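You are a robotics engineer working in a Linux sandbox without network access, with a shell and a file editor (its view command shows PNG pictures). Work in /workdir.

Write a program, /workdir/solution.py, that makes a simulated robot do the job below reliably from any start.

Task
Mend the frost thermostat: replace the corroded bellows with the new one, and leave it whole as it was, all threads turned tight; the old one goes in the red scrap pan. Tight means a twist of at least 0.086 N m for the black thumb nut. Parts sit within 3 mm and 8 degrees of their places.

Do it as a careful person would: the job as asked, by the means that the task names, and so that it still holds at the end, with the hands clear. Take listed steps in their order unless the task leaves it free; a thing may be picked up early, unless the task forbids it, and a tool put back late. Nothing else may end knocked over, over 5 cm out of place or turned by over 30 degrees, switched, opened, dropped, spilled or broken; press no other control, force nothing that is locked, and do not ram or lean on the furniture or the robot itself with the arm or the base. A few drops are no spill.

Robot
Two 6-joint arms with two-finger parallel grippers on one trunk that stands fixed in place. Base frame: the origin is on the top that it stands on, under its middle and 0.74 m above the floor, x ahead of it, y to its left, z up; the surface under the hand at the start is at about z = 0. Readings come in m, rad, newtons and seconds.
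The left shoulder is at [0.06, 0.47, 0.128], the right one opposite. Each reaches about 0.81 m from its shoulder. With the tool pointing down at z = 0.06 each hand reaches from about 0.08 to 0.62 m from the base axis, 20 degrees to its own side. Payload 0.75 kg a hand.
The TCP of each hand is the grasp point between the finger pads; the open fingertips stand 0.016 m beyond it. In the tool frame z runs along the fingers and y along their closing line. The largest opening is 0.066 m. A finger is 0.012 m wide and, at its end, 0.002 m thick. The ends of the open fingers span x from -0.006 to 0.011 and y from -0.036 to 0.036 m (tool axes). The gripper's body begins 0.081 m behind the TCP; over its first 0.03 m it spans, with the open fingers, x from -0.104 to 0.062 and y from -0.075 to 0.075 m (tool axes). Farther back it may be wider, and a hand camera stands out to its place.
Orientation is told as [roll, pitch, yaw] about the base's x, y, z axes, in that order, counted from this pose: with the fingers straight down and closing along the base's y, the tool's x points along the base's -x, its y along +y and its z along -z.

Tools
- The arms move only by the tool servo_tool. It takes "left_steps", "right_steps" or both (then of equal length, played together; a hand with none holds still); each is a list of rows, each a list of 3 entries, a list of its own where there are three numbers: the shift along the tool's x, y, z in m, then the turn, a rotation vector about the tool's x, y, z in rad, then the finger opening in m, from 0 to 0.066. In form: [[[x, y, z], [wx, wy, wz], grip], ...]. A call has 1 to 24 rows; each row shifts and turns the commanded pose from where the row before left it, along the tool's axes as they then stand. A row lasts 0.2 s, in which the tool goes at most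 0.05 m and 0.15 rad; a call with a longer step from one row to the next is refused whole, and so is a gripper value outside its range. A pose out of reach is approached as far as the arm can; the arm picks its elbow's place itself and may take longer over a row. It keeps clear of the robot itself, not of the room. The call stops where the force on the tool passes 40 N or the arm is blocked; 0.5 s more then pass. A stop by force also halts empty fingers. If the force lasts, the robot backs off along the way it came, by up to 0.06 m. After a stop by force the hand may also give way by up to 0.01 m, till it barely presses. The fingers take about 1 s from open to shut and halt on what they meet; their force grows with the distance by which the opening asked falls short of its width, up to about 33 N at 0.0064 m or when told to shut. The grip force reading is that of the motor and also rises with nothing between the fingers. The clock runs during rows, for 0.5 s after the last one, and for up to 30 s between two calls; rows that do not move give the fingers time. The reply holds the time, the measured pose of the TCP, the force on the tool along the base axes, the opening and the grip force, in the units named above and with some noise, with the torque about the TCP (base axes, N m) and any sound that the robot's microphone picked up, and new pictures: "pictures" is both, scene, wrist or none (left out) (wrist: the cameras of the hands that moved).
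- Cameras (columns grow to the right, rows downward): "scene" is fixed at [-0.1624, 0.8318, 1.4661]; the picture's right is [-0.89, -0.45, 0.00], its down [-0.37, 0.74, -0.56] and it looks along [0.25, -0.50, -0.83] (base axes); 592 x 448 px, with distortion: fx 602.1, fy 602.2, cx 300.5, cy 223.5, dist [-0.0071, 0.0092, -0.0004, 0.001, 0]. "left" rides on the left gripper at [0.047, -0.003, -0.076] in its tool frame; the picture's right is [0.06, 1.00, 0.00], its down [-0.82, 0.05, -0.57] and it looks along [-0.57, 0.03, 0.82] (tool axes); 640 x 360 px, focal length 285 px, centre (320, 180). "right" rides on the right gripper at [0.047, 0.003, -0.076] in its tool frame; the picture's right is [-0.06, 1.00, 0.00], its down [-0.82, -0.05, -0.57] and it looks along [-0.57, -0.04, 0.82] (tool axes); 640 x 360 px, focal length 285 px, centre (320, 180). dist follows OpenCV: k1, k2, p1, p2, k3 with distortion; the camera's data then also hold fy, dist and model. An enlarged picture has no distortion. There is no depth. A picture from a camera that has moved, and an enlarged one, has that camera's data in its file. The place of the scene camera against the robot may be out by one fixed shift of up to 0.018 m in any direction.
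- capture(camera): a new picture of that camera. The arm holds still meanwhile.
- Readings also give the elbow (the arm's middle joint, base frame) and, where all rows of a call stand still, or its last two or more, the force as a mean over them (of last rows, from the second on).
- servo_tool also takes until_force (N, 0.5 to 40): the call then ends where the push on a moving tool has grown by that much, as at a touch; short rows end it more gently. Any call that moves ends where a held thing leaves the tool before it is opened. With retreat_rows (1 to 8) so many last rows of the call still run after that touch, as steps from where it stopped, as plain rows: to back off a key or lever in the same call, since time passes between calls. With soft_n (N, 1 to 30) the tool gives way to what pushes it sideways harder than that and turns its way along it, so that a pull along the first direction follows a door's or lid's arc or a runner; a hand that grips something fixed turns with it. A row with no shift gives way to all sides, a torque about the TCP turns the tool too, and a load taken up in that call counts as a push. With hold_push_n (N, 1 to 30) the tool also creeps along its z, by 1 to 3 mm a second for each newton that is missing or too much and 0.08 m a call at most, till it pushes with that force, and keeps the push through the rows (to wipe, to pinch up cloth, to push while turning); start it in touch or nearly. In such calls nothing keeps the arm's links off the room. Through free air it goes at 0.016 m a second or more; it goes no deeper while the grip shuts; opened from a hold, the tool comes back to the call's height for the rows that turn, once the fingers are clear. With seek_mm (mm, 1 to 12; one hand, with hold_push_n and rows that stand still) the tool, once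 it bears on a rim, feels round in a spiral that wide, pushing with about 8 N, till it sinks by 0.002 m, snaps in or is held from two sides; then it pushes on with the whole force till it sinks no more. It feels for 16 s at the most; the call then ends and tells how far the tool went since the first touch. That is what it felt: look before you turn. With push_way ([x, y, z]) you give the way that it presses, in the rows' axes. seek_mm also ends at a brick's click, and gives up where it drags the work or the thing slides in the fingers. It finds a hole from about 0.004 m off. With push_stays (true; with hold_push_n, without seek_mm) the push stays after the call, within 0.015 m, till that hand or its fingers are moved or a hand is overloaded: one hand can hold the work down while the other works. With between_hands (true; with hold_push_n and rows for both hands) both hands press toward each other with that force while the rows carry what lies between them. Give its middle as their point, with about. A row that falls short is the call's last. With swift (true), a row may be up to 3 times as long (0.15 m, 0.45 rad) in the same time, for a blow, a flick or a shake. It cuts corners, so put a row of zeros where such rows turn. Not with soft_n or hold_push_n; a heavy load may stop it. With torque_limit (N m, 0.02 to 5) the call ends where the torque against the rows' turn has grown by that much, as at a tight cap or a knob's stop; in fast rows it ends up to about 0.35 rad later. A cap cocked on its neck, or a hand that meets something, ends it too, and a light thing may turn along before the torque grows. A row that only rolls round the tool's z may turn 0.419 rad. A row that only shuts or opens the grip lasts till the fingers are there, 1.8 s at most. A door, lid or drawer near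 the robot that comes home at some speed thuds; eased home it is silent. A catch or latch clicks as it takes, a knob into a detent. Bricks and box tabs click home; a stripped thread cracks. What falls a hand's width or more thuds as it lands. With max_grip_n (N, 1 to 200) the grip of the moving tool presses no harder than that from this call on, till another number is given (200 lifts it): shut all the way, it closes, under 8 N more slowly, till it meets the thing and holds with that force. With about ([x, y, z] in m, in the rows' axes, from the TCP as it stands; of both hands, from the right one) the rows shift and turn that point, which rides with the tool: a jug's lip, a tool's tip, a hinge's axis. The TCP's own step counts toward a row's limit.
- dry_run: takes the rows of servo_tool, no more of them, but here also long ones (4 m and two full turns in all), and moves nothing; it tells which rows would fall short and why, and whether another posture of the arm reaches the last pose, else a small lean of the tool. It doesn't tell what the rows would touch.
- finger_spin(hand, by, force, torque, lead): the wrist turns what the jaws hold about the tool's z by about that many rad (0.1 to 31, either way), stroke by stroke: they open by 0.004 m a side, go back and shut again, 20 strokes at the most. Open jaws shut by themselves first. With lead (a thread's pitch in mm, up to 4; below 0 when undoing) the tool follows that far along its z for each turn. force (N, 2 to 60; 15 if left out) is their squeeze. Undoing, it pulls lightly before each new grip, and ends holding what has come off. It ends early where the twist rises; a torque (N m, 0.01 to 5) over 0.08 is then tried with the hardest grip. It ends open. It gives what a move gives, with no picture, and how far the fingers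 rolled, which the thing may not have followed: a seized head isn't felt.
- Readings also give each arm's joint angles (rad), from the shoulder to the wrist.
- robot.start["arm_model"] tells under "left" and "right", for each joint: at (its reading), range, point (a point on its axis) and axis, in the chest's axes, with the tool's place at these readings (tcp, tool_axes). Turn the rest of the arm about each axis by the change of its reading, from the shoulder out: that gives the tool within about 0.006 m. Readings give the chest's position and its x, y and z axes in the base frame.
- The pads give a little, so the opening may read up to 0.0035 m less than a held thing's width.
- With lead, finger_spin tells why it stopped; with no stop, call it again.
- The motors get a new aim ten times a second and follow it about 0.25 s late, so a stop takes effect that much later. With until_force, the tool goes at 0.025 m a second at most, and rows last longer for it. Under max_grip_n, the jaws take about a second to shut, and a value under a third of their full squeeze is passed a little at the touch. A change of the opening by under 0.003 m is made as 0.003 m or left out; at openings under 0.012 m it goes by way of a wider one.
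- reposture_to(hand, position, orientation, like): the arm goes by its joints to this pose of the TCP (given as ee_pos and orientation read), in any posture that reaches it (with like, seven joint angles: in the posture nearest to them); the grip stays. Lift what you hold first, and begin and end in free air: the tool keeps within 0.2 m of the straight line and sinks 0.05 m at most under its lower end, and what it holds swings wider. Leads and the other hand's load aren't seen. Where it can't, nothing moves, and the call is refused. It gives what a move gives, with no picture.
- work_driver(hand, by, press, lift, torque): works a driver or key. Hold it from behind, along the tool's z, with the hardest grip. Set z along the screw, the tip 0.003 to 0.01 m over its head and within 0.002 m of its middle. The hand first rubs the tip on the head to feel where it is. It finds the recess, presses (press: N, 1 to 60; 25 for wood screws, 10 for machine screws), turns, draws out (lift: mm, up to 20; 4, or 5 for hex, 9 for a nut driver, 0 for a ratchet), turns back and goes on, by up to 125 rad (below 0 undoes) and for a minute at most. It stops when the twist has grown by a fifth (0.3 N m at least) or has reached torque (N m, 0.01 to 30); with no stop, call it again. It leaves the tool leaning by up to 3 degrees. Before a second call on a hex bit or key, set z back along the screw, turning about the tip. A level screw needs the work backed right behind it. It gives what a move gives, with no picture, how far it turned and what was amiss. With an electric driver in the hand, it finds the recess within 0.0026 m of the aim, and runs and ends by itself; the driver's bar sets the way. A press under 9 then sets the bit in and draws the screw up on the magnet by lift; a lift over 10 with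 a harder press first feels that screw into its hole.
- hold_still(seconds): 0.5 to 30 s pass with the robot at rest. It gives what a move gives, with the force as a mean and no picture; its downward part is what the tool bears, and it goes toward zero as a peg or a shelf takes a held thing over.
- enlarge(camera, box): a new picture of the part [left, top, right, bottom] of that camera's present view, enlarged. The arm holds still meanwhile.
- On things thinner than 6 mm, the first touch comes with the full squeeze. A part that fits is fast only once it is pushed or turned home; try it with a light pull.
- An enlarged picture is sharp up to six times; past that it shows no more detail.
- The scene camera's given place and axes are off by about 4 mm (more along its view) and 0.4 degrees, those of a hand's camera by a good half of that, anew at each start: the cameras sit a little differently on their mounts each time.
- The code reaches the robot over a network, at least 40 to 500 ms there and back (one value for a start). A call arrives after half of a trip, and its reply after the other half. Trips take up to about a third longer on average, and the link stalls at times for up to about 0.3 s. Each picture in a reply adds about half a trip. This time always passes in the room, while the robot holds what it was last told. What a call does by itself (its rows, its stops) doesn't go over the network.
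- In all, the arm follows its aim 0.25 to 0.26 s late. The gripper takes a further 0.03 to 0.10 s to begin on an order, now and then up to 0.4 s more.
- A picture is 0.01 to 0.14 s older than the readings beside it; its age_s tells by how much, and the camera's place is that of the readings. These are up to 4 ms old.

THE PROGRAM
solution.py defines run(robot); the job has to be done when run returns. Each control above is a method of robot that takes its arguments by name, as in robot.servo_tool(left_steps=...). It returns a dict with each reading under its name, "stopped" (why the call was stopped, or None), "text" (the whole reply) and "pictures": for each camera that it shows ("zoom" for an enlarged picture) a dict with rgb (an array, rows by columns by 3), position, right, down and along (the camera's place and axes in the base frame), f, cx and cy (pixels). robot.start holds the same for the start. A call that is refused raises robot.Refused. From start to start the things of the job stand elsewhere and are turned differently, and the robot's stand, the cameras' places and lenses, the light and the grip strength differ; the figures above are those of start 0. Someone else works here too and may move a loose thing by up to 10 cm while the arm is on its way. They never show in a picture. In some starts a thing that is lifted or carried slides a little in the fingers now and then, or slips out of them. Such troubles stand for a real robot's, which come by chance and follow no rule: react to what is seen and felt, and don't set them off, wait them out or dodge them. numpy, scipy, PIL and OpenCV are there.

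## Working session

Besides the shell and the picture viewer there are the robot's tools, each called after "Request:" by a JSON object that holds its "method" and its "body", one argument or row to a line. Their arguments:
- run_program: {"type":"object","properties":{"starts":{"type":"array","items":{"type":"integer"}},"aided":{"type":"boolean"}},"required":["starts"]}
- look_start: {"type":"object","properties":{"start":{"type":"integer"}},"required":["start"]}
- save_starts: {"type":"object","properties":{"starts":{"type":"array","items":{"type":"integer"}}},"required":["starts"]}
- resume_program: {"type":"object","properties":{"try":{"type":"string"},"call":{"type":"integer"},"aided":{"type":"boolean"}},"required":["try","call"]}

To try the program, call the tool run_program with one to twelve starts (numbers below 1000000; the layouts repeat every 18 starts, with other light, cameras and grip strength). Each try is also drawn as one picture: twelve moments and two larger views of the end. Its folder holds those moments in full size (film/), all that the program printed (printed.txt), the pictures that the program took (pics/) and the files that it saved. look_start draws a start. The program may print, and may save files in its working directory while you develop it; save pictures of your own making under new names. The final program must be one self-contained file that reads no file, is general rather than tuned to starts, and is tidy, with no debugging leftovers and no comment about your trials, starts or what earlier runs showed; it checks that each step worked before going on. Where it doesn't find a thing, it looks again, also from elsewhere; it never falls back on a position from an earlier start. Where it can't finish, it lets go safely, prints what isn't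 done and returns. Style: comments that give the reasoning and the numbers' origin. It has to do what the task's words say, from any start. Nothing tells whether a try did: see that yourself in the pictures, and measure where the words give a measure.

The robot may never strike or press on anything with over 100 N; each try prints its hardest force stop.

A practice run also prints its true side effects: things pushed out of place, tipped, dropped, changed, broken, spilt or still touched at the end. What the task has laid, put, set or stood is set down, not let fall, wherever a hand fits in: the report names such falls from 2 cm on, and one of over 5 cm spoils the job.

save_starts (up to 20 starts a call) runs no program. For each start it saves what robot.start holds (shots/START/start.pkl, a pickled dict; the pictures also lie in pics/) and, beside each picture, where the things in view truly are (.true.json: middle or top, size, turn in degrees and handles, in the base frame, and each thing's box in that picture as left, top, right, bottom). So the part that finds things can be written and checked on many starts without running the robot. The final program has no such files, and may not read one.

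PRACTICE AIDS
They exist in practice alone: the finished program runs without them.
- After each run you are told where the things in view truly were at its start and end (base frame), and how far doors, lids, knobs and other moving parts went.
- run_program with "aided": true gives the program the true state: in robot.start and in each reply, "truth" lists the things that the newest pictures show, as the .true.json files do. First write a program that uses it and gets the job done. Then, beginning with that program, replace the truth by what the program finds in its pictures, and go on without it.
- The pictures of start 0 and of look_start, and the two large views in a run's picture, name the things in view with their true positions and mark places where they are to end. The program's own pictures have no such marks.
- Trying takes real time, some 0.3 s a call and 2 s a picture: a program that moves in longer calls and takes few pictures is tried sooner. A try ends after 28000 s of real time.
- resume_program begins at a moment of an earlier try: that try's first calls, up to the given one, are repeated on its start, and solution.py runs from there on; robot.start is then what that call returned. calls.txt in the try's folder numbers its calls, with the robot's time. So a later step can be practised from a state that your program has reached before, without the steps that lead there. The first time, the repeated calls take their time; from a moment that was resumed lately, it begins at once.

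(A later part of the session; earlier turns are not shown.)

```bash
cd /workdir; cat src/20_vision.py src/25_parts.py
```

```text
# ---------------------------------------------------------------- shapes and how they look

# Each colour as the cameras mostly show it, and how far its three tones (see below) stray with the light.
COLOURS = dict(table=((82, 98, 68), (0.6, 0.09, 0.14)), black=((50, 46, 42), (0.4, 0.09, 0.12)),
               grey=((78, 73, 70), (0.35, 0.09, 0.12)), white=((205, 195, 175), (0.27, 0.11, 0.14)),
               red=((180, 42, 32), (0.6, 0.5, 0.4)), green=((45, 130, 52), (0.6, 0.35, 0.2)),
               brass=((195, 145, 48), (0.45, 0.2, 0.25)), rust=((85, 64, 42), (0.4, 0.16, 0.16)),
               jet=((20, 19, 17), (0.3, 0.09, 0.12)), printed=((225, 218, 205), (0.25, 0.11, 0.14)))
NAMES = list(COLOURS)
TABLE, GREEN, PRINTED = NAMES.index("table"), NAMES.index("green"), NAMES.index("printed")
DULL = len(NAMES)        # mirrors its surroundings or hardly shows: it hides things but gives no edges


def tone(rgb):
    """Brightness and two hues, on a log scale so that shade only shifts the first."""
    r, g, b = np.moveaxis(np.log(np.asarray(rgb, np.float32) + 20), -1, 0)
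    return np.stack([(r + g + b) / 3, 1.6 * (r - g), b - (r + g) / 2], -1)


TONES = np.vstack([tone([rgb for rgb, _ in COLOURS.values()]), np.zeros(3)])


class Solid:
    """An upright box or cylinder between two corners. Chamfers or flutes make its edges vague by `blur`; all in mm."""

    def __init__(self, is_round, colour, low, high, facing=None, blur=0.0):
        self.is_round, self.colour, self.facing, self.blur = is_round, NAMES.index(colour) if colour else DULL, facing, blur * MM
        self.low, self.high = np.array(low) * MM, np.array(high) * MM
        self.middle, self.half = (self.low + self.high) / 2, (self.high - self.low) / 2

    def hit(self, eye, rays):
        """How far along each ray it is met (inf if never), and on which face."""
        a, b = (self.low - eye) / rays, (self.high - eye) / rays
        near, far = np.minimum(a, b), np.maximum(a, b)
        if self.is_round:
            c = eye[:2] - self.middle[:2]
            A, B = (rays[:, :2] ** 2).sum(1), rays[:, :2] @ c
            root = np.sqrt(np.maximum(B * B - A * (c @ c - self.half[0] ** 2), 0))
            near[:, :2], far[:, :2] = ((-B - root) / A)[:, None], ((-B + root) / A)[:, None]
        depth = near.max(1)
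        return np.where((depth < far.min(1)) & (depth > 0), depth, np.inf), near.argmax(1)

    def outline(self, eye, step):
        """Points along every line that may show as an edge, each with the line's direction."""
        lines, parts = [], []
        if self.is_round:
            radius, to_eye = self.half[0], eye[:2] - self.middle[:2]
            turns = np.linspace(0, 2 * np.pi, max(10, int(2 * np.pi * radius / step)), endpoint=False)
            ring = np.c_[np.cos(turns), np.sin(turns), 0 * turns]
            for z in (1, -1) if self.half[2] > 0.2 * MM else (1,):
                parts.append(np.c_[self.middle + (ring + [0, 0, z]) * self.half, np.cross([0, 0, 1], ring)])
            if norm(to_eye) > radius:
                for turn in np.arctan2(to_eye[1], to_eye[0]) + np.array([1, -1]) * np.arccos(radius / norm(to_eye)):
                    lines.append(([np.cos(turn), np.sin(turn), 0], 2))
        else:
            lines = [(np.roll([0, u, v], axis), axis) for axis in range(3) for u in (-1, 1) for v in (-1, 1)]
        for centre, axis in lines:
            count, along = int(2 * self.half[axis] / step), np.eye(3)[axis]
            spread = (2 * np.arange(count)[:, None] + 1) / max(count, 1) - 1
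            parts.append(np.c_[self.middle + (centre + spread * along) * self.half, np.tile(along, (count, 1))])
        return np.vstack(parts)

    def distance(self, points):
        out = np.abs(points - self.middle)
        if self.is_round:
            out = np.stack([np.hypot(out[..., 0], out[..., 1]), out[..., 2]], -1) - self.half[1:]
        else:
            out = out - self.half
        return np.linalg.norm(np.maximum(out, 0), axis=-1) + np.minimum(out.max(-1), 0)


def box(colour, x0, x1, y0, y1, z0, z1, facing=None):
    return Solid(False, colour, (x0, y0, z0), (x1, y1, z1), facing)


def disc(colour, radius, z0, z1, x=0.0, y=0.0, blur=0.0):
    return Solid(True, colour, (x - radius, y - radius, z0), (x + radius, y + radius, z1), blur=blur)


def lit(solids, T):
    """Bright metal is white only while it faces up."""
    return [solid for solid in solids if solid.facing is None or T[2, :3] @ solid.facing > 0.6]


def cast(shapes, rays):
    """Depth, colour and face number of what rays from the origin meet among (solids, pose) pairs."""
    depth, colour, face = np.full(len(rays), np.inf), np.zeros(len(rays), int), np.full(len(rays), -1)
    length = (rays ** 2).sum(1)
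    for i, (solids, T) in enumerate(shapes):
        eye, turned = inv(T)[:3, 3], rays @ T[:3, :3] + 1e-12
        for k, solid in enumerate(solids):
            way = solid.middle - eye
            near = np.flatnonzero((turned @ way) ** 2 >= (way @ way - solid.half @ solid.half) * length)
            if len(near):
                here, side = solid.hit(eye, turned[near])
                nearer = here < depth[near]
                near = near[nearer]
                depth[near], colour[near], face[near] = here[nearer], solid.colour, 4 * (100 * i + k) + side[nearer]
    return depth, colour, face


def twisted(T, twist):
    """A pose after a small shift and turn along its own axes."""
    return T @ pose(rot(twist[3:]), twist[:3])


class Picture:
    def __init__(self, data):
        rgb, self.f = data["rgb"], data["f"]
        self.centre = np.array([data["cx"], data["cy"]]) - 0.5       # pixel 0 covers 0 to 1
        if "dist" in data:
            K = np.array([[self.f, 0, self.centre[0]], [0, self.f, self.centre[1]], [0, 0, 1]])
            rgb = cv2.undistort(rgb, K, np.asarray(data["dist"], float))
        self.rgb, self.size = rgb, np.array(rgb.shape[1::-1])
        self.tone = tone(cv2.GaussianBlur(rgb.astype(np.float32), (0, 0), 0.6))
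        self.hidden = np.zeros(rgb.shape[:2], np.uint8)
        axes = np.c_[data["right"], data["down"], data["along"]]
        self.told = pose(Rotation.from_matrix(axes).as_matrix(), data["position"])

    def pixels(self, points):
        return points[..., :2] / np.maximum(points[..., 2:], 1e-3) * self.f + self.centre

    def rays(self, pixels):
        return np.c_[(pixels - self.centre) / self.f, np.ones(len(pixels))]

    def hide(self, points):
        """Leave out what lies behind the hull of these points (camera axes)."""
        cv2.fillConvexPoly(self.hidden, cv2.convexHull(self.pixels(points).clip(-5000, 5000).astype(np.int32)), 1)

    def shows(self, pixels):
        u, v = np.moveaxis(np.clip(pixels, 0, self.size - 1).astype(int), -1, 0)
        return ((pixels > 3) & (pixels < self.size - 4)).all(-1) & (self.hidden[v, u] == 0)

    @cached_property
    def likeness(self):
        """For each pixel and colour, 0 to 1: how well they agree. The green top shows the camera's colour cast."""
        tones = self.tone[self.hidden == 0]
        top = tones[(np.abs(tones - TONES[TABLE]) < [0.6, 0.18, 0.2]).all(1)]
        cast_off = (np.median(top, 0) - TONES[TABLE]) * [0.5, 1, 1] if len(top) > 5000 else 0
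        layers = [1 / (1 + (((self.tone - cast_off - middle) / spread) ** 2).sum(-1) ** 2 / 25)
                  for middle, (_, spread) in zip(TONES, COLOURS.values())]
        # Unlike a white wall, printed paper has strokes on it.
        kernel = np.ones((17, 17))
        paper = cv2.morphologyEx(layers[PRINTED], cv2.MORPH_CLOSE, kernel) * (self.hidden == 0)
        strokes = (cv2.morphologyEx(self.tone[..., 0], cv2.MORPH_BLACKHAT, kernel) > 0.2) * (paper > 0.5)
        layers[PRINTED] = paper * np.minimum(cv2.blur(np.float32(strokes), (41, 41)) / 0.08, 1)
        return np.float32(layers + [0 * layers[0]]) * (self.hidden == 0)

    def edges(self, shapes, index):
        """The visible edge points of one shape: place on it, pixel, normal, the step in tone to expect, and its blur in pixels."""
        solids, T = shapes[index]
        eye = inv(T)[:3, 3]
        step = 3.5 * norm(eye) / self.f
        found = [(k, solid.outline(eye, step)[:0 if solid.colour == DULL else None]) for k, solid in enumerate(solids)]
        lines = np.vstack([points for _, points in found])
        owner = 100 * index + np.concatenate([np.full(len(points), k) for k, points in found])
        seen = apply(T, lines[:, :3])
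        at = self.pixels(seen)
        along = (self.pixels(apply(T, lines[:, :3] + 1e-4 * lines[:, 3:])) - at) / 1e-4
        length = np.linalg.norm(along, axis=1)
        keep = (seen[:, 2] > 0.02) & self.shows(at) & (length * seen[:, 2] > 0.3 * self.f)
        points, at, owner, seen = lines[keep, :3], at[keep], owner[keep], seen[keep]
        normal = along[keep, ::-1] * [-1, 1] / length[keep, None]
        depth, colour, face = (a.reshape(4, -1) for a in cast(
            shapes, self.rays(np.vstack([at + k * normal for k in (-0.1, 0.1, -1.8, 1.8)]))))
        keep = ((depth[:2].min(0) > seen[:, 2] - 0.8 * MM) & (face[0] != face[1]) & (face[:2] // 4 == owner).any(0)
                & (colour[:2] == colour[2:]).all(0))
        # Where a mirroring face borders on a coloured one, the edge shows but its step is unknown.
        contrast = (TONES[colour[1]] - TONES[colour[0]]) * (colour[:2] != DULL).all(0)[:, None]
        blur = np.array([solid.blur for solid in solids])[owner % 100] * self.f / seen[:, 2]
        return points[keep], at[keep], normal[keep], contrast[keep], blur[keep]

    def profiles(self, at, normal, contrast, reach):
        """How strongly the expected step shows across each edge, at every half pixel up to reach."""
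        steps = np.arange(-reach - 1, reach + 1.1, 0.5)
        line = at[:, None] + normal[:, None] * steps[:, None]
        tones = 0
        for k in (-1.2, 0, 1.2):
            grid = (line + k * (normal[:, ::-1] * [1, -1])[:, None]).astype(np.float32)
            tones = tones + cv2.remap(self.tone, grid, None, cv2.INTER_LINEAR, borderMode=cv2.BORDER_REPLICATE) / 3
        change, size = tones[:, 4:] - tones[:, :-4], np.linalg.norm(contrast, axis=1)[:, None]
        # Shade and gloss can turn a step in brightness round; the step in hue remains.
        signed = np.maximum(*(np.einsum("nsc,nc->ns", change, way / np.maximum(np.linalg.norm(way, axis=1), 0.3)[:, None])
                              for way in (contrast, contrast * [0, 1, 1])))
        return steps[2:-2], np.maximum(np.where(size > 0.2, signed, 0.4 * np.linalg.norm(change, axis=2)), 0)

    def slopes(self, T, points, normal):
        """How many pixels each edge moves along its normal for a twist of the shape."""
        seen = apply(T, points)
        across = np.c_[normal, -(normal * seen[:, :2]).sum(1) / seen[:, 2]] * self.f / seen[:, 2:] @ T[:3, :3]
        return np.c_[across, np.cross(points, across)]


def best_on_grid(J, doubt, steps, strength):
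    """Try all values of the three twists that move the edges most, so that no near-by edge misleads the fit."""
    root = np.linalg.cholesky(doubt)
    power, ways = np.linalg.eigh(root.T @ J.T @ J @ root / len(J))
    ranges = [np.linspace(-3.2, 3.2, 2 * min(int(2.2 * np.sqrt(max(p, 0))), 13) + 1) for p in power[-3:]]
    grid = np.stack(np.meshgrid(*[r if len(r) > 1 else [0.0] for r in ranges]), -1).reshape(-1, 3)
    twists = grid @ (root @ ways[:, -3:]).T
    some = np.arange(0, len(J), 1 + len(J) // 200)
    value = cv2.blur(cv2.dilate(strength[some], np.ones((1, 3))), (3, 1))
    index = np.clip((twists @ J[some].T - steps[0]) * 2 + 0.5, 0, len(steps) - 1).astype(int)
    return twists[np.argmax(value[np.arange(len(some)), index].mean(1) - 0.002 * (grid ** 2).sum(1))]


def agreement(normals, found, unseen):
    """The share of the edges that were found, in the direction where it is worst; it is `unseen` where there are none.

    Something that has slid along its length still matches with its long sides; this does not let it pass.
    """
    everything = normals.T @ normals + 4 * np.eye(2)
    return float(np.linalg.eigvals(np.linalg.solve(everything, normals.T * found @ normals + 4 * unseen * np.eye(2))).real.min())


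def track(picture, shapes, count, doubt, unseen):
    """Fit the first count shapes to the picture; the others only hide them.

    Returns their twists, the information that the picture gives on these, and how well the picture shows
    the edges between like colours (which are faint) and those between unlike ones.
    """
    twist, prior, reach = np.zeros(6 * count), np.linalg.inv(doubt), None
    for _ in range(3):
        now = [(solids, twisted(T, twist[6 * i:6 * i + 6]) if i < count else T) for i, (solids, T) in enumerate(shapes)]
        found = [picture.edges(now, i) for i in range(count)]
        if sum(len(edges[0]) for edges in found) < 8:
            return 0 * twist, 0 * doubt, 0.0, unseen
        J = block_diag(*[picture.slopes(now[i][1], found[i][0], found[i][2]) for i in range(count)])
        first = reach is None
        reach = int(np.clip(2 + 4 * np.sqrt((J @ doubt * J).sum(1).mean()), 3, 40)) if first else max(2, min(reach // 2, 5))
        _, at, normal, contrast, blur = (np.concatenate(column) for column in zip(*found))
        steps, step = picture.profiles(at, normal, contrast, max(reach, int(2 * blur.max()) + 1))
        strength = step ** 2 / (step ** 2 + 0.1 ** 2) * np.sqrt(np.minimum(step / 0.6, 1))
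        change = best_on_grid(J, doubt, steps, strength.astype(np.float32)) if first and reach > 4 else 0 * twist
        left, middle, right = step[:, :-2], step[:, 1:-1], step[:, 2:]
        places = steps[1:-1] + np.clip(0.25 * (left - right) / np.minimum(left - 2 * middle + right, -1e-9), -0.25, 0.25)
        strength = strength[:, 1:-1] * ((middle >= left) & (middle > right))
        rows, sure = np.arange(len(J)), np.linalg.norm(contrast, axis=1) > 0.2
        for width in np.geomspace(min(0.6 * reach, 2.5), 0.8, 4):
            width = np.hypot(width, blur)
            likely = strength * np.exp(-0.5 * ((places - (J @ change)[:, None]) / width[:, None]) ** 2)
            best = likely.argmax(1)
            weight = likely[rows, best] / (likely[rows, best] + 0.1)
            weighted = J.T * weight * np.where(sure, 1, 0.3) / (2 * width) ** 2    # neighbours share their errors
            information = weighted @ J
            change = np.linalg.solve(information + prior, weighted @ places[rows, best] - prior @ twist)
        twist = twist + change
    picture.last = found, places[rows, best] - J @ change, weight * np.where(sure, 1, 0.3), J  # DEV
    return twist, information, weight[~sure].sum() / ((~sure).sum() + 4), agreement(normal[sure], weight[sure] > 0.45, unseen)


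def surface(shapes, xy, side=1):
    """The height (-1 where there is none) and the colour of the shapes' top at these places; with side -1, their depth from below."""
    eye = pose(rot([np.pi * (side > 0), 0, 0]), (0, 0, 100.0 * side))       # from this far the rays are all but parallel
    rays = apply(inv(eye), np.c_[xy.reshape(-1, 2), np.zeros(xy.size // 2)])
    depth, colour, _ = cast([(solids, inv(eye) @ T) for solids, T in shapes], rays / rays[:, 2:])
    return np.where(np.isfinite(depth), 100.0 - depth, -1).reshape(xy.shape[:-1]), colour.reshape(xy.shape[:-1])


def pattern(shapes, size):
    """Points on top of the shapes with their colours, and a ring round them at the heights of their underside and top."""
    grid = np.arange(-8.5, 9) * size / 14
    xy = np.stack(np.meshgrid(grid, grid), -1)
    shapes = [([solid for solid in solids if solid.colour != DULL], T) for solids, T in shapes]
    (top, colour), (minus_bottom, _) = surface(shapes, xy), surface(shapes, xy, -1)
    rim, minus_foot = cv2.dilate(top, np.ones((3, 3))), cv2.dilate(minus_bottom, np.ones((3, 3)))
    inside, ring = top > -1, (top == -1) & (rim > -1)
    return np.c_[xy[inside], top[inside]], colour[inside], np.c_[xy[ring], -minus_foot[ring]], np.c_[xy[ring], rim[ring]]


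def vote(views, shapes, size, centre, radius, ground, turns, allowed):
    """Search round centre for where the colours in (picture, camera pose) views fit the shapes, at so many turns.

    They rest on the table or on top of the ground shapes.
    Returns the best few as (fit, pose); each plain view adds about 0.8 to the fit.
    """
    top, colour, low_ring, high_ring = pattern(shapes, size)
    main = np.bincount(colour).argmax()
    share = 1 / np.sqrt(np.bincount(colour)[colour])      # a small patch of another colour tells much
    normal = np.r_[-np.linalg.lstsq(top[:, :2] - top[:, :2].mean(0), top[:, 2], rcond=None)[0], 1]
    normal, maps = normal / norm(normal), []
    for picture, _ in views:
        like, visible = picture.likeness, picture.hidden == 0
        maps.append((np.pad(like - like[TABLE] - 0.15 * visible, ((0, 0), (1, 1), (1, 1))),
                     np.pad(np.maximum(like[TABLE], like[GREEN] * (main != GREEN)) - like[main] - 0.4 * visible, 1)))

    def on_ground(places):
        return np.c_[places, np.maximum(surface(ground, places[:, :2])[0], 0)]

    def placed(places, points):
        x, y, yaw, z = places.T[..., None]
        return np.stack([x + np.cos(yaw) * points[:, 0] - np.sin(yaw) * points[:, 1],
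                         y + np.sin(yaw) * points[:, 0] + np.cos(yaw) * points[:, 1], z + points[:, 2]], -1)

    def lookup(picture, C, points):
        u, v = np.moveaxis(np.clip(picture.pixels(apply(inv(C), points)) + 1.5, 0, picture.size + 1).astype(int), -1, 0)
        return v, u

    def fit(places, some=slice(None)):
        places = on_ground(places)
        tops, *rings = (placed(places, points[some]) for points in (top, low_ring, high_ring))
        middle, tip = np.moveaxis(placed(places, top.mean(0) + [0 * normal, normal]), 1, 0)
        total = 0
        for (picture, C), (inside, around) in zip(views, maps):
            # Seen edge on, a face would fit into any sliver of its colour.
            squarely = ((tip - middle) * (C[:3, 3] - middle)).sum(1) / np.linalg.norm(C[:3, 3] - middle, axis=1)
            total += np.clip(squarely / 0.6, 0, 1) * (inside[(colour[some], *lookup(picture, C, tops))] @ share[some] / share[some].sum()
                                                      + 0.6 * np.maximum(*(around[lookup(picture, C, ring)] for ring in rings)).mean(1))
        return total

    def grid(reach, step, angles):
        line = np.arange(-np.floor(reach / step), np.floor(reach / step) + 1) * step
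        return np.stack(np.meshgrid(line, line, np.unique(angles)), -1).reshape(-1, 3)

    step, turn = min(size / 7, 0.03), 2 * np.pi / turns
    places = grid(radius, step, np.arange(turns) * turn) + np.r_[centre, 0]
    places = places[(np.hypot(*(places[:, :2] - centre).T) < radius) & allowed(places)]
    scores = np.concatenate([fit(part, slice(0, None, 3)) for part in np.array_split(places, 1 + len(places) // 4000)])
    results = []
    for _ in range(5):
        best = places[scores.argmax()]
        scores[(np.hypot(*(places - best)[:, :2].T) < 0.3 * size) & (np.abs(wrap(places[:, 2] - best[2], np.pi / 2)) < 25 * DEG)] = -np.inf
        for fine in (3, 8):
            near = best + grid(2.01 / fine * step, step / fine, np.arange(-2, 3) * turn / fine * (turns > 1))
            near_scores = fit(near)
            best = near[np.argmax(near_scores - 0.01 * np.hypot(*(near - best)[:, :2].T) / size)]
        results.append((near_scores.max(), flat(*on_ground(best[None])[0])))
    return sorted(results, key=lambda result: -result[0])


# ---------------------------------------------------------------- the things of the job
# Sizes in mm, fitted to close pictures of each part. A part's origin is the middle of its underside.

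STUDS = (-30, 46)        # along the plate; the terminal block is at its -x end
PITCH, THREAD = 0.8 * MM, 6.05      # an M5 thread; turns from tight to free
AXIS = 8                 # bellows, spindle and knob stand here
PLATE = ([box("black", -61.35, 61.35, -27.55, 27.55, 0.3, 10.3), box("white", -51.75, -38.05, -16.85, 16.85, 10.3, 22)]
         + [disc("grey", 2.5, 22, 22.8, -45, y) for y in (-11, 0, 11)]
         + [solid for x in STUDS for solid in (disc(None, 4.65, 10.3, 32.8, x), disc("white", 4.65, 32.8, 33, x),
                                               disc("white", 2.55, 33, 47.3, x))])
BRIDGE = ([box(None, -47, 47, -12.1, 12.1, 0, 7.8), box("white", -47, 47, -12.1, 12.1, 7.8, 8, (0, 0, 1)),
           box("white", -47, 47, 12.1, 12.2, 0, 8, (0, 1, 0)), box("white", -47, 47, -12.2, -12.1, 0, 8, (0, -1, 0)),
           box("red", -11.75, 11.75, -10.65, 10.65, 8, 15), disc("brass", 5.05, 15, 19.1), disc("brass", 3.1, 19.1, 33.7)]
          + [disc("black", 2.85, 8, 8.05, x - AXIS) for x in STUDS]
          + [box("brass", x - 2.5, x + 2.5, -15.4, 15.4, 12, 12.3) for x in (-6.15, 6.15)])
NUT = [disc("jet", 7.4, 0.3, 9.6, blur=0.3)]
NEW_BELLOWS = [disc("brass", 19, 6, 19.1), disc("brass", 3.75, 19.1, 20.8), disc("brass", 7.75, 0, 6)]
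OLD_BELLOWS = [disc("rust", 19, 6, 19.1), disc(None, 8, 0, 6)]
COVER = [box("white", -61.8, 61.8, -27.9, 27.9, 0, 47), disc("black", 4.5, 47, 47.05, AXIS)]
KNOB = [disc("grey", 21.3, 0, 2.2, blur=1), disc("grey", 15.3, 2.2, 18.5, blur=0.4), disc("white", 12, 18.5, 19)]
TRAY_FLOOR = 4


def tray(colour, x, y, height, wall=6):
    return [box(colour, -x, x, -y, y, 0, TRAY_FLOOR), box(colour, -x, x, -y, wall - y, 0, height),
            box(colour, -x, x, y - wall, y, 0, height), box(colour, -x, wall - x, -y, y, 0, height),
            box(colour, x - wall, x, -y, y, 0, height)]


SPARES_TRAY, SCRAP_PAN = tray("green", 65, 55, 24), tray("red", 70, 60, 30)
# The leaflet is an A3 card that leans back on a prop; its origin is under the card's middle.
CARD, CARD_PLACE = [box("printed", -210, 210, 0, 2, 0, 297)], pose(rot([-26.5 * DEG, 0, 0]), (0, -66 * MM, 0))
PROP = [box(None, -210, 210, 20, 130, 0, 150)]
# The robot's own middle post, which leans back from a round foot at the origin.
POST_FOOT = [disc(None, 46, 0, 45), disc(None, 42, 45, 75), disc(None, 32, 75, 115)]
POST, POST_PLACE = [disc(None, 23, 0, 650)], pose(rot([0, -17.5 * DEG, 0]), (0, 0, 0.08))
```

```bash
cd /workdir; cat src/30_world.py src/45_dial.py
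```

```text
# ---------------------------------------------------------------- what is where

def spread(sideways, up, tilt, turn):
    """Standard deviations (mm, mm, degrees, degrees) as a covariance of the six errors of a pose."""
    return np.diag(np.array([sideways * MM, sideways * MM, up * MM, tilt * DEG, tilt * DEG, turn * DEG]) ** 2)


def level(T, doubt):
    """Takes a doubt from level axes to the axes of pose T."""
    A = block_diag(T[:3, :3].T, T[:3, :3].T)
    return A @ doubt @ A.T


STANDING, FITTED, RIGID = spread(0, 0.3, 0.15, 0), spread(0.3, 0.3, 0.4, 0.5), spread(0, 0, 0, 0)
# Between flat pads a thing can slide two ways and pivot one way; tool axes, about the pads' middle.
PLAY, PADS = np.diag(np.array([0.5 * MM, 0.12 * MM, 0.5 * MM, 0.25 * DEG, 0.7 * DEG, 0.3 * DEG]) ** 2), shift(2, 0, 11)
# What the models' own faults leave, however many edges are seen. The rims of trays and cards are easily mixed up.
SHARP, ROUGH = spread(0.12, 0.12, 0.15, 0.15), spread(7, 7, 3, 3)

# The hand, in mm along the tool's axes, measured in pictures. A finger widens and thickens from its tip.
TIP, TIP_X = 17, (-2.2, 8.1)
HAND = np.array([(x, y, -86, 16) for x in (-8, 10) for y in np.linspace(-62, 62, 7)]            # rail
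                + [(30, 0, -88, 16), (48, 0, -88, 17)]                                          # camera
                + [(x, y, -124, 30) for x in (-88, -55) for y in (-8, 8)]                       # bracket
                + [(0, 0, z, 38) for z in (-125, -165, -205)]) * MM


def finger(side, opening):
    """Points on the skin of one finger."""
    return np.array([(x, side * (opening / 2 / MM + y), TIP - 72 * part)
                     for part in (0, 0.08, 0.18, 0.3, 0.45, 0.62, 0.8, 1.0, 1.2)
                     for x in np.linspace(TIP_X[0] - 20 * min(part, 1), TIP_X[1] + 25 * min(part, 1), 3)
                     for y in (0, 2 + 20 * part)]) * MM


def spheres(arm, q, opening):
    """The arm at angles q as rows of x, y, z and radius."""
    T, joints, _ = arm.kin.chain(q + arm.offset)
    skin = np.vstack([finger(side, opening) for side in (-1, 1)])
    links = np.vstack([np.linspace(joints[1], joints[2], 6), np.linspace(joints[2], joints[4], 7)[1:]])
    return np.vstack([np.c_[apply(T, skin), np.zeros(len(skin))], np.c_[apply(T, HAND[:, :3]), HAND[:, 3]],
                      np.c_[links, [0.06] + [0.045] * 4 + [0.06] + [0.045] * 6]])


def apart(balls, others):
    """The least gap between two arms' spheres, less a margin; the fingers are better known than the rest."""
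    radii = balls[:, 3:] + others[:, 3]
    return (cdist(balls[:, :3], others[:, :3]) - radii - np.where(radii > 0, 12, 5) * MM).min()


Fit = namedtuple("Fit", "twist errors learnt detail share")
Guess = namedtuple("Guess", "bonus T doubt picture share", defaults=(0.0,))


class Thing:
    """Something that stands on the table or rides on its parent, which is another thing or an arm."""

    def __init__(self, name, solids=(), grips=(), margin=0.0, clear=0, is_round=False, look_alike=360, home=None, topples=()):
        self.name, self.solids, self.margin, self.is_round = name, solids, margin * MM, is_round
        self.grips, self.grip = grips, grips[0] if grips else None
        self.parent, self.local, self.loose = None, None, True
        self.clear, self.look_alike, self.home = clear, look_alike, home
        if solids:
            self.skin = np.vstack([solid.outline(np.array([0, 0, 9.0]), 8 * MM)[:, :3] for solid in solids])
            self.size, self.extent = np.ptp(self.skin[:, :2], axis=0).max(), np.linalg.norm(self.skin, axis=1).max()
            self.rests = [np.eye(4)] + [self.resting(rot(np.array(turn) * DEG)) for turn in topples]

    def resting(self, R):
        """Its pose when it is turned by R and rests on the origin."""
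        skin = self.skin @ R.T
        return pose(R, -np.r_[(skin.min(0) + skin.max(0))[:2] / 2, skin[:, 2].min()])

    @property
    def T(self):
        return self.local if self.parent is None else self.parent.T @ self.local

    @property
    def root(self):
        """The thing or arm that carries it all."""
        return self if self.parent is None else getattr(self.parent, "root", self.parent)

    def correct(self, error):
        if self.local is not None:
            self.local = twisted(self.local, error)


class World:
    """Keeps the poses of arms, cameras and things in one Kalman filter.

    The hands' readings are some degrees off, so what counts is a thing's pose against the hand, and
    each picture corrects both.
    """

    def __init__(self, robot, things):
        start = robot.start
        self.robot, self.all_things = robot, things
        self.landmark = things[0]        # the parts have their homes on it, and its many edges help any picture that shows it
        self.arms = [Arm(robot, name, start, start["arm_model"][name]) for name in ("left", "right")]
        self.scene = Thing("scene")
        for arm, other in zip(self.arms, self.arms[::-1]):
            arm.other, arm.camera = other, Thing(arm.name)
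        self.nodes = self.arms + [arm.camera for arm in self.arms] + [self.scene] + things
        self.P = np.zeros((6 * len(self.nodes),) * 2)
        # The doubts of cameras and joints follow what the robot's description says of their errors.
        self.put(self.scene, None, Picture(start["pictures"]["scene"]).told, spread(10, 10, 0.4, 0.4))
        for arm in self.arms:
            self.put(arm.camera, arm, inv(arm.T) @ Picture(start["pictures"][arm.name]).told, spread(2, 3.5, 0.25, 0.25))
            self.loosen(arm, np.diag(np.array([0.6, 0.6, 0.6, 1.8, 1.8, 1.8]) * DEG) ** 2)

    @property
    def things(self):
        return [thing for thing in self.all_things if thing.root in self.arms or thing.root.local is not None]

    def family(self, thing):
        return [thing] + [member for child in self.all_things if child.parent is thing for member in self.family(child)]

    def slot(self, node):
        return slice(6 * self.nodes.index(node), 6 * self.nodes.index(node) + 6)

    def loosen(self, node, doubt):
        self.P[self.slot(node), self.slot(node)] += doubt

    def put(self, thing, parent, local, doubt):
        thing.parent, thing.local = parent, local
        self.P[self.slot(thing)] = self.P[:, self.slot(thing)] = 0
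        self.loosen(thing, doubt)

    def slope(self, node):
        """How the errors of all poses and joints add up to a twist of this node along its own axes."""
        slope = np.zeros((6, len(self.P)))
        if node in self.arms:
            T, J = node.kin.jacobian(node.q + node.offset)
            slope[:, self.slot(node)] = block_diag(T[:3, :3].T, T[:3, :3].T) @ J
            return slope
        slope[:, self.slot(node)] = np.eye(6)
        return slope if node.parent is None else slope + adjoint(inv(node.local)) @ self.slope(node.parent)

    def picture(self, camera, zoom_on=None):
        """A new picture with the arms masked out; enlarged on the given points, if any."""
        C, arm = inv(camera.T), camera.parent
        if zoom_on is None:
            picture = Picture(self.robot.capture(camera=camera.name)["pictures"][camera.name])
        else:
            whole = Picture(self.robot.start["pictures"][camera.name])
            at = whole.pixels(apply(C, zoom_on))
            half = whole.size / 2 * np.clip(((np.ptp(at, axis=0) + 40) / whole.size).max(), 0.3, 0.99)
            middle = np.clip((at.min(0) + at.max(0)) / 2, half, whole.size - half)
            window = [int(edge) for edge in np.r_[middle - half, middle + half]]
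            picture = Picture(self.robot.enlarge(camera=camera.name, box=window)["pictures"]["zoom"])
        picture.camera = camera
        for other in self.arms:
            hulls = [apply(other.T, finger(side, other.width)[:, None] + CUBE * [2.5, 1.5, 2] * MM).reshape(-1, 3) for side in (-1, 1)]
            if other is not arm:
                hulls += [ball[:3] + CUBE * (0.8 * ball[3] + 5 * MM) for ball in spheres(other, other.q, other.width) if ball[3]]
            for hull in hulls:
                if apply(C, hull)[:, 2].min() > 0:
                    picture.hide(apply(C, hull))
        if arm:
            # The gears give with posture and load, so the joints' offsets wander as the arm moves.
            turned = np.abs(arm.q - arm.seen_at)
            wander = 0.02 + 0.06 * min(norm(turned[:5]), 1) + 0.08 * np.minimum(10 * turned, 1) * [0.3, 0.3, 0.3, 1, 1, 1.5]
            self.loosen(arm, np.diag(wander * DEG) ** 2)
            arm.seen_at = arm.q
        return picture

    def fit(self, picture, group, unseen=0.3):
        """Fit a group of things to the picture, and work out what that would tell of all poses."""
        C, others = picture.camera.T, [thing for thing in self.things if thing not in group]
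        G = np.vstack([self.slope(thing) - adjoint(inv(thing.T) @ C) @ self.slope(picture.camera) for thing in group])
        # Distance is judged by size, and sizes are known to some thousandths.
        depth = np.concatenate([np.r_[0.004 * (inv(thing.T) @ C)[:3, 3], 0, 0, 0] for thing in group])
        gain = self.P @ G.T
        doubt = G @ gain + np.outer(depth, depth) + block_diag(*[ROUGH if thing.margin else SHARP for thing in group])
        shapes = [(lit(thing.solids, thing.T), inv(C) @ thing.T) for thing in group + others]
        twist, information, detail, share = track(picture, shapes, len(group), doubt, unseen)
        learnt = gain @ np.linalg.solve(np.eye(len(doubt)) + information @ doubt, information) @ gain.T
        return Fit(twist, gain @ np.linalg.solve(doubt, twist), learnt, detail, share)

    def observe(self, picture, group, need=0.6, unseen=0.3):
        """Learn from the picture if it agrees well enough with a group of things. Tells if it does."""
        for again in (True, False):
            fit = self.fit(picture, group, unseen)
            self.share = fit.share  # DEV
            if fit.share < need:
                return False
            for node in self.nodes:
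                node.correct(fit.errors[self.slot(node)])
            # A large correction is only roughly linear: fit once more from there.
            if not again or norm(fit.twist[:3]) < 4 * MM and norm(fit.twist[3:6]) < 2 * DEG:
                self.P -= (fit.learnt + fit.learnt.T) / 2
                return True

    def ground(self, thing):
        """The shapes on which a part may come to lie."""
        return [(other.solids, other.T) for other in self.things if thing.home is not None and other is not thing and other.root not in self.arms]

    def candidates(self, thing, pictures, centre, radius, rest=np.eye(4), allowed=lambda places: True):
        """The spots where the colours of these pictures together would have a thing lie in this resting pose, as (fit, spot)."""
        family = self.family(thing)
        shapes = [(lit(member.solids, rest), rest @ self.within(thing, member)) for member in family]
        size = np.ptp(np.vstack([apply(T, member.skin) for member, (_, T) in zip(family, shapes)])[:, :2], axis=0).max()
        turns = 24 if not thing.is_round else 1 if abs(rest[2, 2]) > 0.99 else 12
        return vote([(picture, picture.camera.T) for picture in pictures], shapes, size, centre, radius, self.ground(thing), turns, allowed)

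    def within(self, thing, member):
        return np.eye(4) if member is thing else self.within(thing, member.parent) @ member.local

    def guesses(self, thing, picture, centre, radius, fallen, last):
        """Poses that a thing may have in a picture, with a bonus for the likely ones."""
        for twin in self.things:
            if twin.solids is thing.solids and twin is not thing:
                picture.hide(apply(inv(picture.camera.T) @ twin.T, 1.2 * twin.skin))
        if fallen:
            yield Guess(0.1, last, level(last, STANDING + spread(4, 0, 0, 4)), picture)
        if fallen and thing.home is not None:
            home = self.landmark.T @ thing.home
            yield Guess(0.1, raised(home, 2), spread(2, 4, 3, 3), picture)
            # A part that has missed its place may lie aslant on it.
            for T in self.leaning(thing, home, np.eye(4)) if norm((last - home)[:2, 3]) < 20 * MM else ():
                yield Guess(-0.02, T, level(T, spread(4, 3, 9, 9)), picture)
        for rest in thing.rests if fallen else thing.rests[:1]:
            lying = abs(rest[2, 2]) < 0.99
            slack = (0.05 + 0.07 * lying * thing.is_round) * thing.size / MM
            for order, (fit, spot) in enumerate(self.candidates(thing, [picture], centre, radius, rest)):
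                doubt = level(rest, STANDING + spread(slack, min(0.4 * spot[2, 3] / MM, 3), 0, 4 + 5 * lying))
                # Colours tell little of which way round a thing stands; its edges do.
                for turn in range(0, 360, 30 if lying and thing.is_round else thing.look_alike) if fit > 0.4 - 0.1 * fallen else ():
                    T = spot @ flat(0, 0, turn * DEG) @ rest
                    # Where they do not either, it is likeliest to have turned least.
                    yield Guess(0.2 * fit + (0.01 * np.cos(yaw_of(inv(last) @ T)) if fallen else 0), T, doubt, picture)
                if fallen and fit > 0.3 and order < 2:
                    for T in self.leaning(thing, spot, rest):
                        yield Guess(0.2 * fit - 0.08 - 2 * T[2, 3], T, level(T, spread(0.1 * thing.size / MM, 3, 9, 9)), picture)

    def leaning(self, thing, spot, rest):
        """Tilted poses near a spot in which a part would rest against something."""
        ground = self.ground(thing)
        for bearing in np.arange(8) * np.pi / 4 if ground else ():
            for tilt in (17, 40):
                T = spot @ thing.resting(rot(tilt * DEG * rot([0, 0, bearing])[:, 0]) @ rest[:3, :3])
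                skin = apply(T, thing.skin)
                # Where the colours put it is rough, so it may lie on the table as well as on what is under that place.
                for height in {0.0, round(float((surface(ground, skin[:, :2])[0].clip(0) - skin[:, 2]).max() + spot[2, 3]), 2)}:
                    lift = shift(z=(height - spot[2, 3]) / MM)
                    if -8 * MM < min(solid.distance(apply(inv(S) @ lift, skin)).min() for solids, S in ground for solid in solids) < 6 * MM:
                        yield lift @ T

    def rank(self, thing, guesses, detail):
        """Fit a thing from each guess, and keep the best few unlike results. The faint edges count with the weight `detail`."""
        fits, best, marks = [], [], thing.size * np.vstack([np.zeros(3), np.eye(3)[2 * thing.is_round:]])
        for guess in guesses:
            self.put(thing, None, guess.T, guess.doubt)
            fit = self.fit(guess.picture, self.family(thing))
            fits.append((fit.share + detail * fit.detail + guess.bonus,
                         guess._replace(T=twisted(guess.T, fit.errors[self.slot(thing)]), share=fit.share)))
        for _, guess in sorted(fits, key=lambda fit: -fit[0]):
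            if len(best) < 8 and all(np.abs(apply(guess.T, marks) - apply(other.T, marks)).max() > 0.15 * thing.size for other in best):
                best.append(guess)
        print("     rank", thing.name, " | ".join("%.2f %.2f b%.2f t%.0f %s" % (s, g.share, g.bonus, tilt_of(g.T) / DEG, F(g.T[:3, 3] / MM, 0)) for s, g in sorted(fits, key=lambda entry: -entry[0]) if any(g is b for b in best[:3])), len(fits)) if best and best[0].share > 0.5 else 0  # DEV
        return best

    def locate(self, thing, pictures, centre, radius, fallen=False, enlarge=False):
        """Search the pictures for a thing within radius of centre. An enlarged picture can bear out a weak find."""
        before, last = (thing.parent, thing.local, STANDING), thing.T
        guesses = self.rank(thing, [guess for picture in pictures for guess in self.guesses(thing, picture, centre, radius, fallen, last)], 0.1)
        guesses = self.rank(thing, guesses, 0.1)
        if enlarge and guesses and guesses[0].share > 0.47:
            close = self.picture(guesses[0].picture.camera, apply(guesses[0].T, thing.skin))
            rivals = [guess for guess in guesses if guess.share > 0.4 and norm((guess.T - guesses[0].T)[:3, 3]) < thing.size]
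            guesses = self.rank(thing, [guess._replace(picture=close) for guess in rivals], 0.6)
        if guesses and guesses[0].share > (0.68 if enlarge else 0.72):
            # The picture is to tell where the thing is, and not where the camera is.
            _, T, doubt, picture, _ = guesses[0]
            self.put(thing, None, T, doubt + level(T, spread(2 if enlarge else 25, 0, 0, 2 if enlarge else 4)))
            if self.observe(picture, self.family(thing)):
                return True
        self.put(thing, *before)
        return False


# ---------------------------------------------------------------- the knob's setting

class Dial:
    """The figures on the knob's skirt, unrolled to a row for each radius and a column for each degree.

    The knob fits on any way round and turns a little in each grip; the figures tell how far it has turned.
    """

    SKIRT = np.array([[(radius * np.cos(turn), radius * np.sin(turn), 2.2) for turn in np.arange(360) * DEG]
                      for radius in np.linspace(16.5, 21, 10)]) * MM

    def __init__(self):
        self.total, self.weight = np.zeros((2, *self.SKIRT.shape[:2]))

    def unroll(self, picture, knob, things):
        """How much lighter than its surroundings each point of the skirt is, and how many pixels a mm shows there."""
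        C = inv(picture.camera.T)
        seen = apply(C @ knob.T, self.SKIRT)
        at = picture.pixels(seen)
        depth = cast([(thing.solids, C @ thing.T) for thing in things], picture.rays(at.reshape(-1, 2)))[0].reshape(at.shape[:2])
        visible = minimum_filter(picture.shows(at) & (depth > seen[..., 2] - 1 * MM) & (seen[..., 2] > 0), (3, 9), mode=("nearest", "wrap"))
        light = cv2.remap(picture.tone[..., 0], np.float32(at), None, cv2.INTER_LINEAR)
        return white_tophat(light, (1, 29), mode="wrap"), visible * picture.f * MM / np.linalg.norm(seen, axis=-1)

    def learn(self, *view):
        marks, sharpness = self.unroll(*view)
        self.total, self.weight = self.total + marks * sharpness ** 3, self.weight + sharpness ** 3

    def read(self, reach, *view):
        """By what angle the knob is turned from how it was thought to be, up to `reach` degrees; 0 if the picture does not tell."""
        marks, sharpness = self.unroll(*view)
        known, turns, fits = self.total / (self.weight + 1e-9), np.arange(-reach, reach), []
        for turn in turns:
            both = (sharpness > 1) & (np.roll(self.weight, turn, 1) > 0)
            a, b = marks[both], np.roll(known, turn, 1)[both]
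            fits.append(np.corrcoef(a, b)[0, 1] * len(a) / (len(a) + 100) if len(a) > 300 else 0)       # few points can agree by chance
        print("   dial", turns[np.argmax(fits)], "%.2f" % max(fits), "%.2f" % max(f for f, t in zip(fits, turns) if abs(wrap(t - turns[np.argmax(fits)], 360)) > 15), int((sharpness > 1).sum()))  # DEV
        return turns[np.argmax(fits)] * DEG if max(fits) > 0.45 else 0.0
```

```bash
cd /workdir; cat src/40_plan.py
```

```text
# ---------------------------------------------------------------- where a hand can go

def hand_turn(azimuth, tilt):
    """The camera looks towards azimuth; a positive tilt points the fingers that way too."""
    return rot([0, 0, azimuth]) @ rot([0, -tilt, 0]) @ FINGERS_DOWN


class Grip:
    """How a part is taken by two sides: the fingertips end `low` mm above its origin and come from `rise` mm higher.

    A part that has toppled is also taken at the `steep` angles to its axis, with the pads `middle` mm above its origin.
    """

    def __init__(self, width, low, rise, force, azimuths=range(0, 360, 15), tilts=(0, 12, 24, 36, -12), places=(0,), pad=2.5,
                 middle=None, steep=range(52, 183, 13)):
        self.width, self.rise, self.force, self.poses, self.steep = width * MM, rise, force, [], []
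        self.opening, self.give, self.centre = min((width + 15) * MM, OPEN), 0.0, 0.0
        for azimuth in azimuths:
            for tilt in tilts:
                for x in places:
                    R = hand_turn(azimuth * DEG, tilt * DEG)
                    place = [x, 0, 0] - R @ [pad, 0, 11]
                    place[2] = low - min(R[2] @ [corner, 0, TIP] for corner in TIP_X)
                    # An upright hand in the middle of the part holds it best.
                    self.poses.append(((tilt / 30) ** 2 + ((x - places[0]) / 15) ** 2, pose(R, place * MM)))
            for tilt in np.outer(steep, [1, -1]).ravel() if middle else ():
                R = hand_turn(azimuth * DEG, tilt * DEG)
                self.steep.append((3 + abs(tilt) / 8, pose(R, ([0, 0, middle] - R @ [3, 0, TIP - 1.5 - width / 5 * abs(R[2, 0])]) * MM)))

    def by_faces(self, centre, turns=range(0, 360, 15)):
        """Turn it into a grip for a part that lies on its side: across its thickness, whose middle is `centre` mm above its origin."""
        self.centre = centre * MM
        self.poses = [(cost, flat(0, 0, turn * DEG, self.centre) @ pose(rot([np.pi / 2, 0, 0])) @ G) for turn in turns for cost, G in self.poses]
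        return self

    @cached_property
    def narrow(self):
        """The same for a part that lies close to something: barely open, also off its middle or higher up, and with less margin."""
        grip = copy(self)
        grip.opening, grip.give = self.width + 6 * MM, 4 * MM
        grip.poses, grip.steep = ([(cost + abs(x) / 4 + back / 4, G @ shift(x, 0, -back)) for cost, G in poses for x in (0, 3, -3) for back in backs]
                                  for poses, backs in ((self.poses, (0, self.width / MM / 6)), (self.steep, (0,))))
        return grip


class Planner(World):
    def __init__(self, robot, things):
        super().__init__(robot, things)
        for arm in self.arms:
            # An idle hand waits beside its own foot, higher than anything on the table. From there it can look all round.
            x, y, _ = arm.kin.points[1]
            arm.lookouts = [arm.reach(pose(hand_turn(-np.sign(y) * azimuth * DEG, tilt * DEG), (x + 0.14, y - np.sign(y) * 0.13, 0.33)))
                            for azimuth, tilt in ((75, 15), (80, 36), (30, 30), (80, -5), (125, 25))]
            arm.rest = arm.lookouts[0]
            arm.resting = spheres(arm, arm.rest, OPEN)
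        self.under_hands = [arm.T[:2, 3] for arm in self.arms]

    def gaps(self, arm, angles, opening, loaded=False, planning=False):
        """The arm's least gap at any of these angles: to the table, to the other arm and to each thing, less their margins.

        A plan may count on the other arm going to rest first, unless that holds something.
        """
        balls = [spheres(arm, q, opening) for q in angles]
        for thing in self.things:
            if loaded and thing.root is arm:
                skin = apply(inv(arm.T) @ thing.T, thing.skin)
                balls += [np.c_[apply(arm.kin.forward(q + arm.offset), skin), np.zeros(len(skin))] for q in angles]
        balls = np.vstack(balls)
        centres, radii = balls[:, :3], balls[:, 3]
        other = arm.other.resting if planning and arm.other.opening > 0 else spheres(arm.other, arm.other.q, arm.other.width)
        gaps = [(centres[:, 2] - radii).min(), apart(balls, other)]
        for thing in self.things:
            local = apply(inv(thing.T), centres)
            near = (np.linalg.norm(local, axis=1) - radii < thing.extent + 0.04) & (thing.root is not arm)
            gaps.append(min((solid.distance(local[near]) - radii[near]).min(initial=1) for solid in thing.solids) - thing.margin
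                        if near.any() else 1)
        return np.array(gaps)

    def strain(self, arm, T, opening, rise, give=0.0):
        """How awkward it is to come down on pose T from `rise` mm above: about 0 to 3, or inf if it cannot be done."""
        angles = [arm.reach(raised(T, rise)) if T[2, 2] < -0.65 else None]
        angles += [None if angles[0] is None else arm.reach(T)]
        if angles[1] is None or abs(angles[0][5] - angles[1][5]) > 1:
            return np.inf
        gaps = self.gaps(arm, angles + [np.mean(angles, 0)], opening, planning=True)
        if (gaps + np.minimum([0, 0] + [thing.margin for thing in self.things], give)).min() < 0:
            return np.inf
        stretch, q = norm(arm.kin.to_wrist(raised(T, rise))), angles[1]
        return (0.7 * (np.maximum(1 - gaps / (15 * MM), 0) ** 2).sum() + (max(stretch - 0.5, 0) / 0.1) ** 3
                + np.log1p((T[2, 1] / 0.15) ** 2) + 0.3 * q[3] ** 2 + (q[5] / 3) ** 4 + 0.03 * q[5] ** 2 + 2 * max(0.9 - q[4], 0))

    def holds(self, thing, grip, arms=None):
        """The workable ways to take a thing where it is, best first, as (cost, arm, hand pose on the thing)."""
        poses = grip.poses + (grip.steep if tilt_of(thing.T) > 20 * DEG else [])
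        ways = [(cost + self.strain(arm, thing.T @ G, grip.opening, grip.rise, grip.give), arm, G)
                for arm in arms or self.arms for cost, G in poses]
        return sorted((way for way in ways if way[0] < np.inf), key=lambda way: way[0])

    def two_holds(self, lower, upper, grip, pull, spare):
        """The best way to hold the lower thing with one hand and then bring the other down on the upper: cost, arm and both poses.

        The hands are to pull the lower thing up against the upper with `pull` newtons. For that the soft joints must
        aim centimetres beyond, and the robot takes no aims at which its hands would meet: these should keep `spare` apart.
        """
        def stages(arm, T, width, force):
            q = arm.reach(T)
            return [spheres(arm, q, width)] + [spheres(arm, arm.loaded(q, [0, 0, part * force]), width) for part in (0.3, 0.65, 1)]

        best = (np.inf, None, None, None)
        for arm in self.arms:
            seconds = [(cost, G, np.vstack([spheres(second, second.reach(raised(upper.T @ G, mm)), grip.opening) for mm in (0, grip.rise)]),
                        stages(second, upper.T @ G, grip.width, -pull)) for cost, second, G in self.holds(upper, grip, [arm.other])]
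            for first_cost, _, H in self.holds(lower, lower.grip, [arm]):
                first = stages(arm, lower.T @ H, lower.grip.width, pull)
                for cost, G, coming, second in seconds:
                    room = apart(coming, first[0]) if first_cost + cost < best[0] else 0
                    if room > 0:
                        lack = max(spare - min(map(apart, first, second)), 0)
                        cost += first_cost + 3 * max(1 - room / (12 * MM), 0) ** 2 + (lack / (10 * MM)) ** 2
                        best = min(best, (cost, arm, H, G), key=lambda way: way[0])
        return best

    def roll_range(self, arm, T, opening):
        """The longest clear stretch of the last joint's turn (clockwise) with the hand upright at T, as its two ends."""
        q = arm.reach(T)
        best, run = [], []
        for roll in np.linspace(*(arm.kin.limits[5] + [0.25, -0.25]), 35) if q is not None else ():
            clear = self.gaps(arm, [np.r_[q[:5], arm.kin.roll_sign * roll]], opening, planning=True).min() >= 0
            run = run + [roll] if clear else []
            best = max(best, run, key=len)
        return (best[0], best[-1]) if best else (0.0, 0.0)

    def best_goal(self, arm, grip, G, goals):
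        """The cost and the pose of the best of these goals for a thing that is held by G."""
        return min(((self.strain(arm, goal @ G, grip.opening, grip.rise), goal) for goal in goals), key=lambda way: way[0])

    def room_at(self, thing, T):
        """The gap that a thing would leave to the others if it stood on the table at T."""
        points = apply(T, thing.skin[::1 + len(thing.skin) // 60] * [1, 1, 0] + [0, 0, 5 * MM])
        return min((solid.distance(apply(inv(other.T), points)).min() - other.margin for other in self.things
                    if other.root not in self.arms and other not in self.family(thing)
                    and norm(other.T[:2, 3] - T[:2, 3]) < other.extent + thing.size + 0.05 for solid in other.solids), default=1)

    def free_spots(self, thing, near, room):
        """Places on the bare table for a thing, nearest first, with room for fingers round it."""
        # It is certain that there is table only under the hands at the start, under what stands on it, and between these.
        feet = [apply(other.T, other.skin)[:, :2] for other in self.things if other.parent is None]
        hull = cv2.convexHull(np.float32(np.vstack(feet + self.under_hands + [arm.kin.points[1, :2] + 0.07 * CUBE[:, :2] for arm in self.arms])))
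        line = np.arange(-0.36, 0.361, 0.015)
        spots = np.stack(np.meshgrid(line, line), -1).reshape(-1, 2)
        for spot in spots[np.argsort(np.hypot(*spots.T))] + near:
            if (cv2.pointPolygonTest(hull, tuple(spot), True) > 0.25 * thing.size
                    and all(norm(spot - arm.kin.points[1, :2]) > 0.14 + thing.size / 2 for arm in self.arms)):
                for turn in (0,) if thing.is_round else (0, 45, -45, 90, -90):
                    T = flat(*spot, yaw_of(thing.T) + turn * DEG)
                    if self.room_at(thing, T) > room:
                        yield T

    def route(self, arm, goal):
        """Angles that lead up, across and down to the goal angles, as low as is clear: what slips then falls least."""
        def at_level(q, level):
            T = arm.kin.forward(q + arm.offset)
            T[2, 3] = max(T[2, 3], level)
            way = arm.kin.to_wrist(T)
            T[:2, 3] -= way[:2] * max(0, 1 - np.sqrt(max(STRETCH ** 2 - way[2] ** 2, 0)) / norm(way[:2]))
            return arm.angles_for(T, q)

        def gaps(*stations):
            angles = [q for a, b in zip(stations, stations[1:])
                      for q in np.linspace(a, b, 2 + int((np.abs(b - a) * [30, 30, 25, 12, 12, 7]).max()))]
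            return self.gaps(arm, angles, max(arm.width, arm.opening), True)

        # Margins already cover the tall things; over the rest keep room for the sag of the arm.
        least = np.minimum(np.minimum(gaps(arm.q, arm.q), gaps(goal, goal)), 0) - 1 * MM
        tall = np.array([False, True] + [thing.margin > 5 * MM for thing in self.things])

        def over(start, end, detour, give):
            tight = least - give * tall
            roomy = np.where(tall, tight, 13 * MM)
            for level in (0, 0.05, 0.07, 0.09, 0.11, 0.135, 0.16, 0.2, 0.25, 0.32):
                a, b = at_level(start, level), at_level(end, level)
                if (gaps(arm.q, start, a) >= tight).all() and (gaps(b, end, goal) >= tight).all():
                    middles = [[], [np.r_[a[:5], b[5]]], [np.r_[b[:5], a[5]]]]
                    if detour:
                        middles = [[np.r_[(part * arm.rest + (1 - part) * q)[:5], roll] for q in (a, b)]
                                   for part in (0.25, 0.6, 1.0) for roll in ((a[5] + b[5]) / 2, a[5], b[5])]
                    yield from ([start, a, *middle, b, end] for middle in middles if (gaps(a, *middle, b) >= roomy).all())

        def sidesteps(q):
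            """Where something hangs over the hand, it has to go sideways first; its own side is the likeliest."""
            T = arm.kin.forward(q + arm.offset)
            home = -arm.kin.to_wrist(T) * [1, 1, 0]
            return [arm.angles_for(pose(None, rot([0, 0, turn * DEG]) @ home * 0.07 / norm(home) + [0, 0, 8 * MM]) @ T, q)
                    for turn in (0, 50, -50, 100, -100)]

        ends = [(arm.q, goal)] + [pair for a, b in zip(sidesteps(arm.q), sidesteps(goal)) for pair in ((a, goal), (arm.q, b), (a, b))]
        # A hand that is hemmed in may use up half of the margins.
        for give, (start, end), detour in product((0, 5 * MM), ends, (False, True)):
            for stations in over(start, end, detour, give):
                return [q for q, before in zip(stations, [arm.q] + stations) if min(norm(q - before), norm(q - goal)) > 0.02] + [goal]
        raise Trouble("there is no clear way for the %s arm" % arm.name)

    def viewpoints(self, arm, point, distance):
        """Angles from which the hand's camera has the point well in view, beyond the fingers; best first."""
        views = []
        for tilt in (0, 20, 40):
            for azimuth in range(0, 360, 30):
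                R = hand_turn(azimuth * DEG, tilt * DEG)
                T = pose(R, point - R @ (arm.camera.local[:3, 3] + distance * rot([0, -16 * DEG, 0])[:, 2]))
                views.append((self.strain(arm, T, OPEN, 1) + tilt / 30, T))
        return [(cost, T) for cost, T in sorted(views, key=lambda view: view[0]) if cost < np.inf]
```

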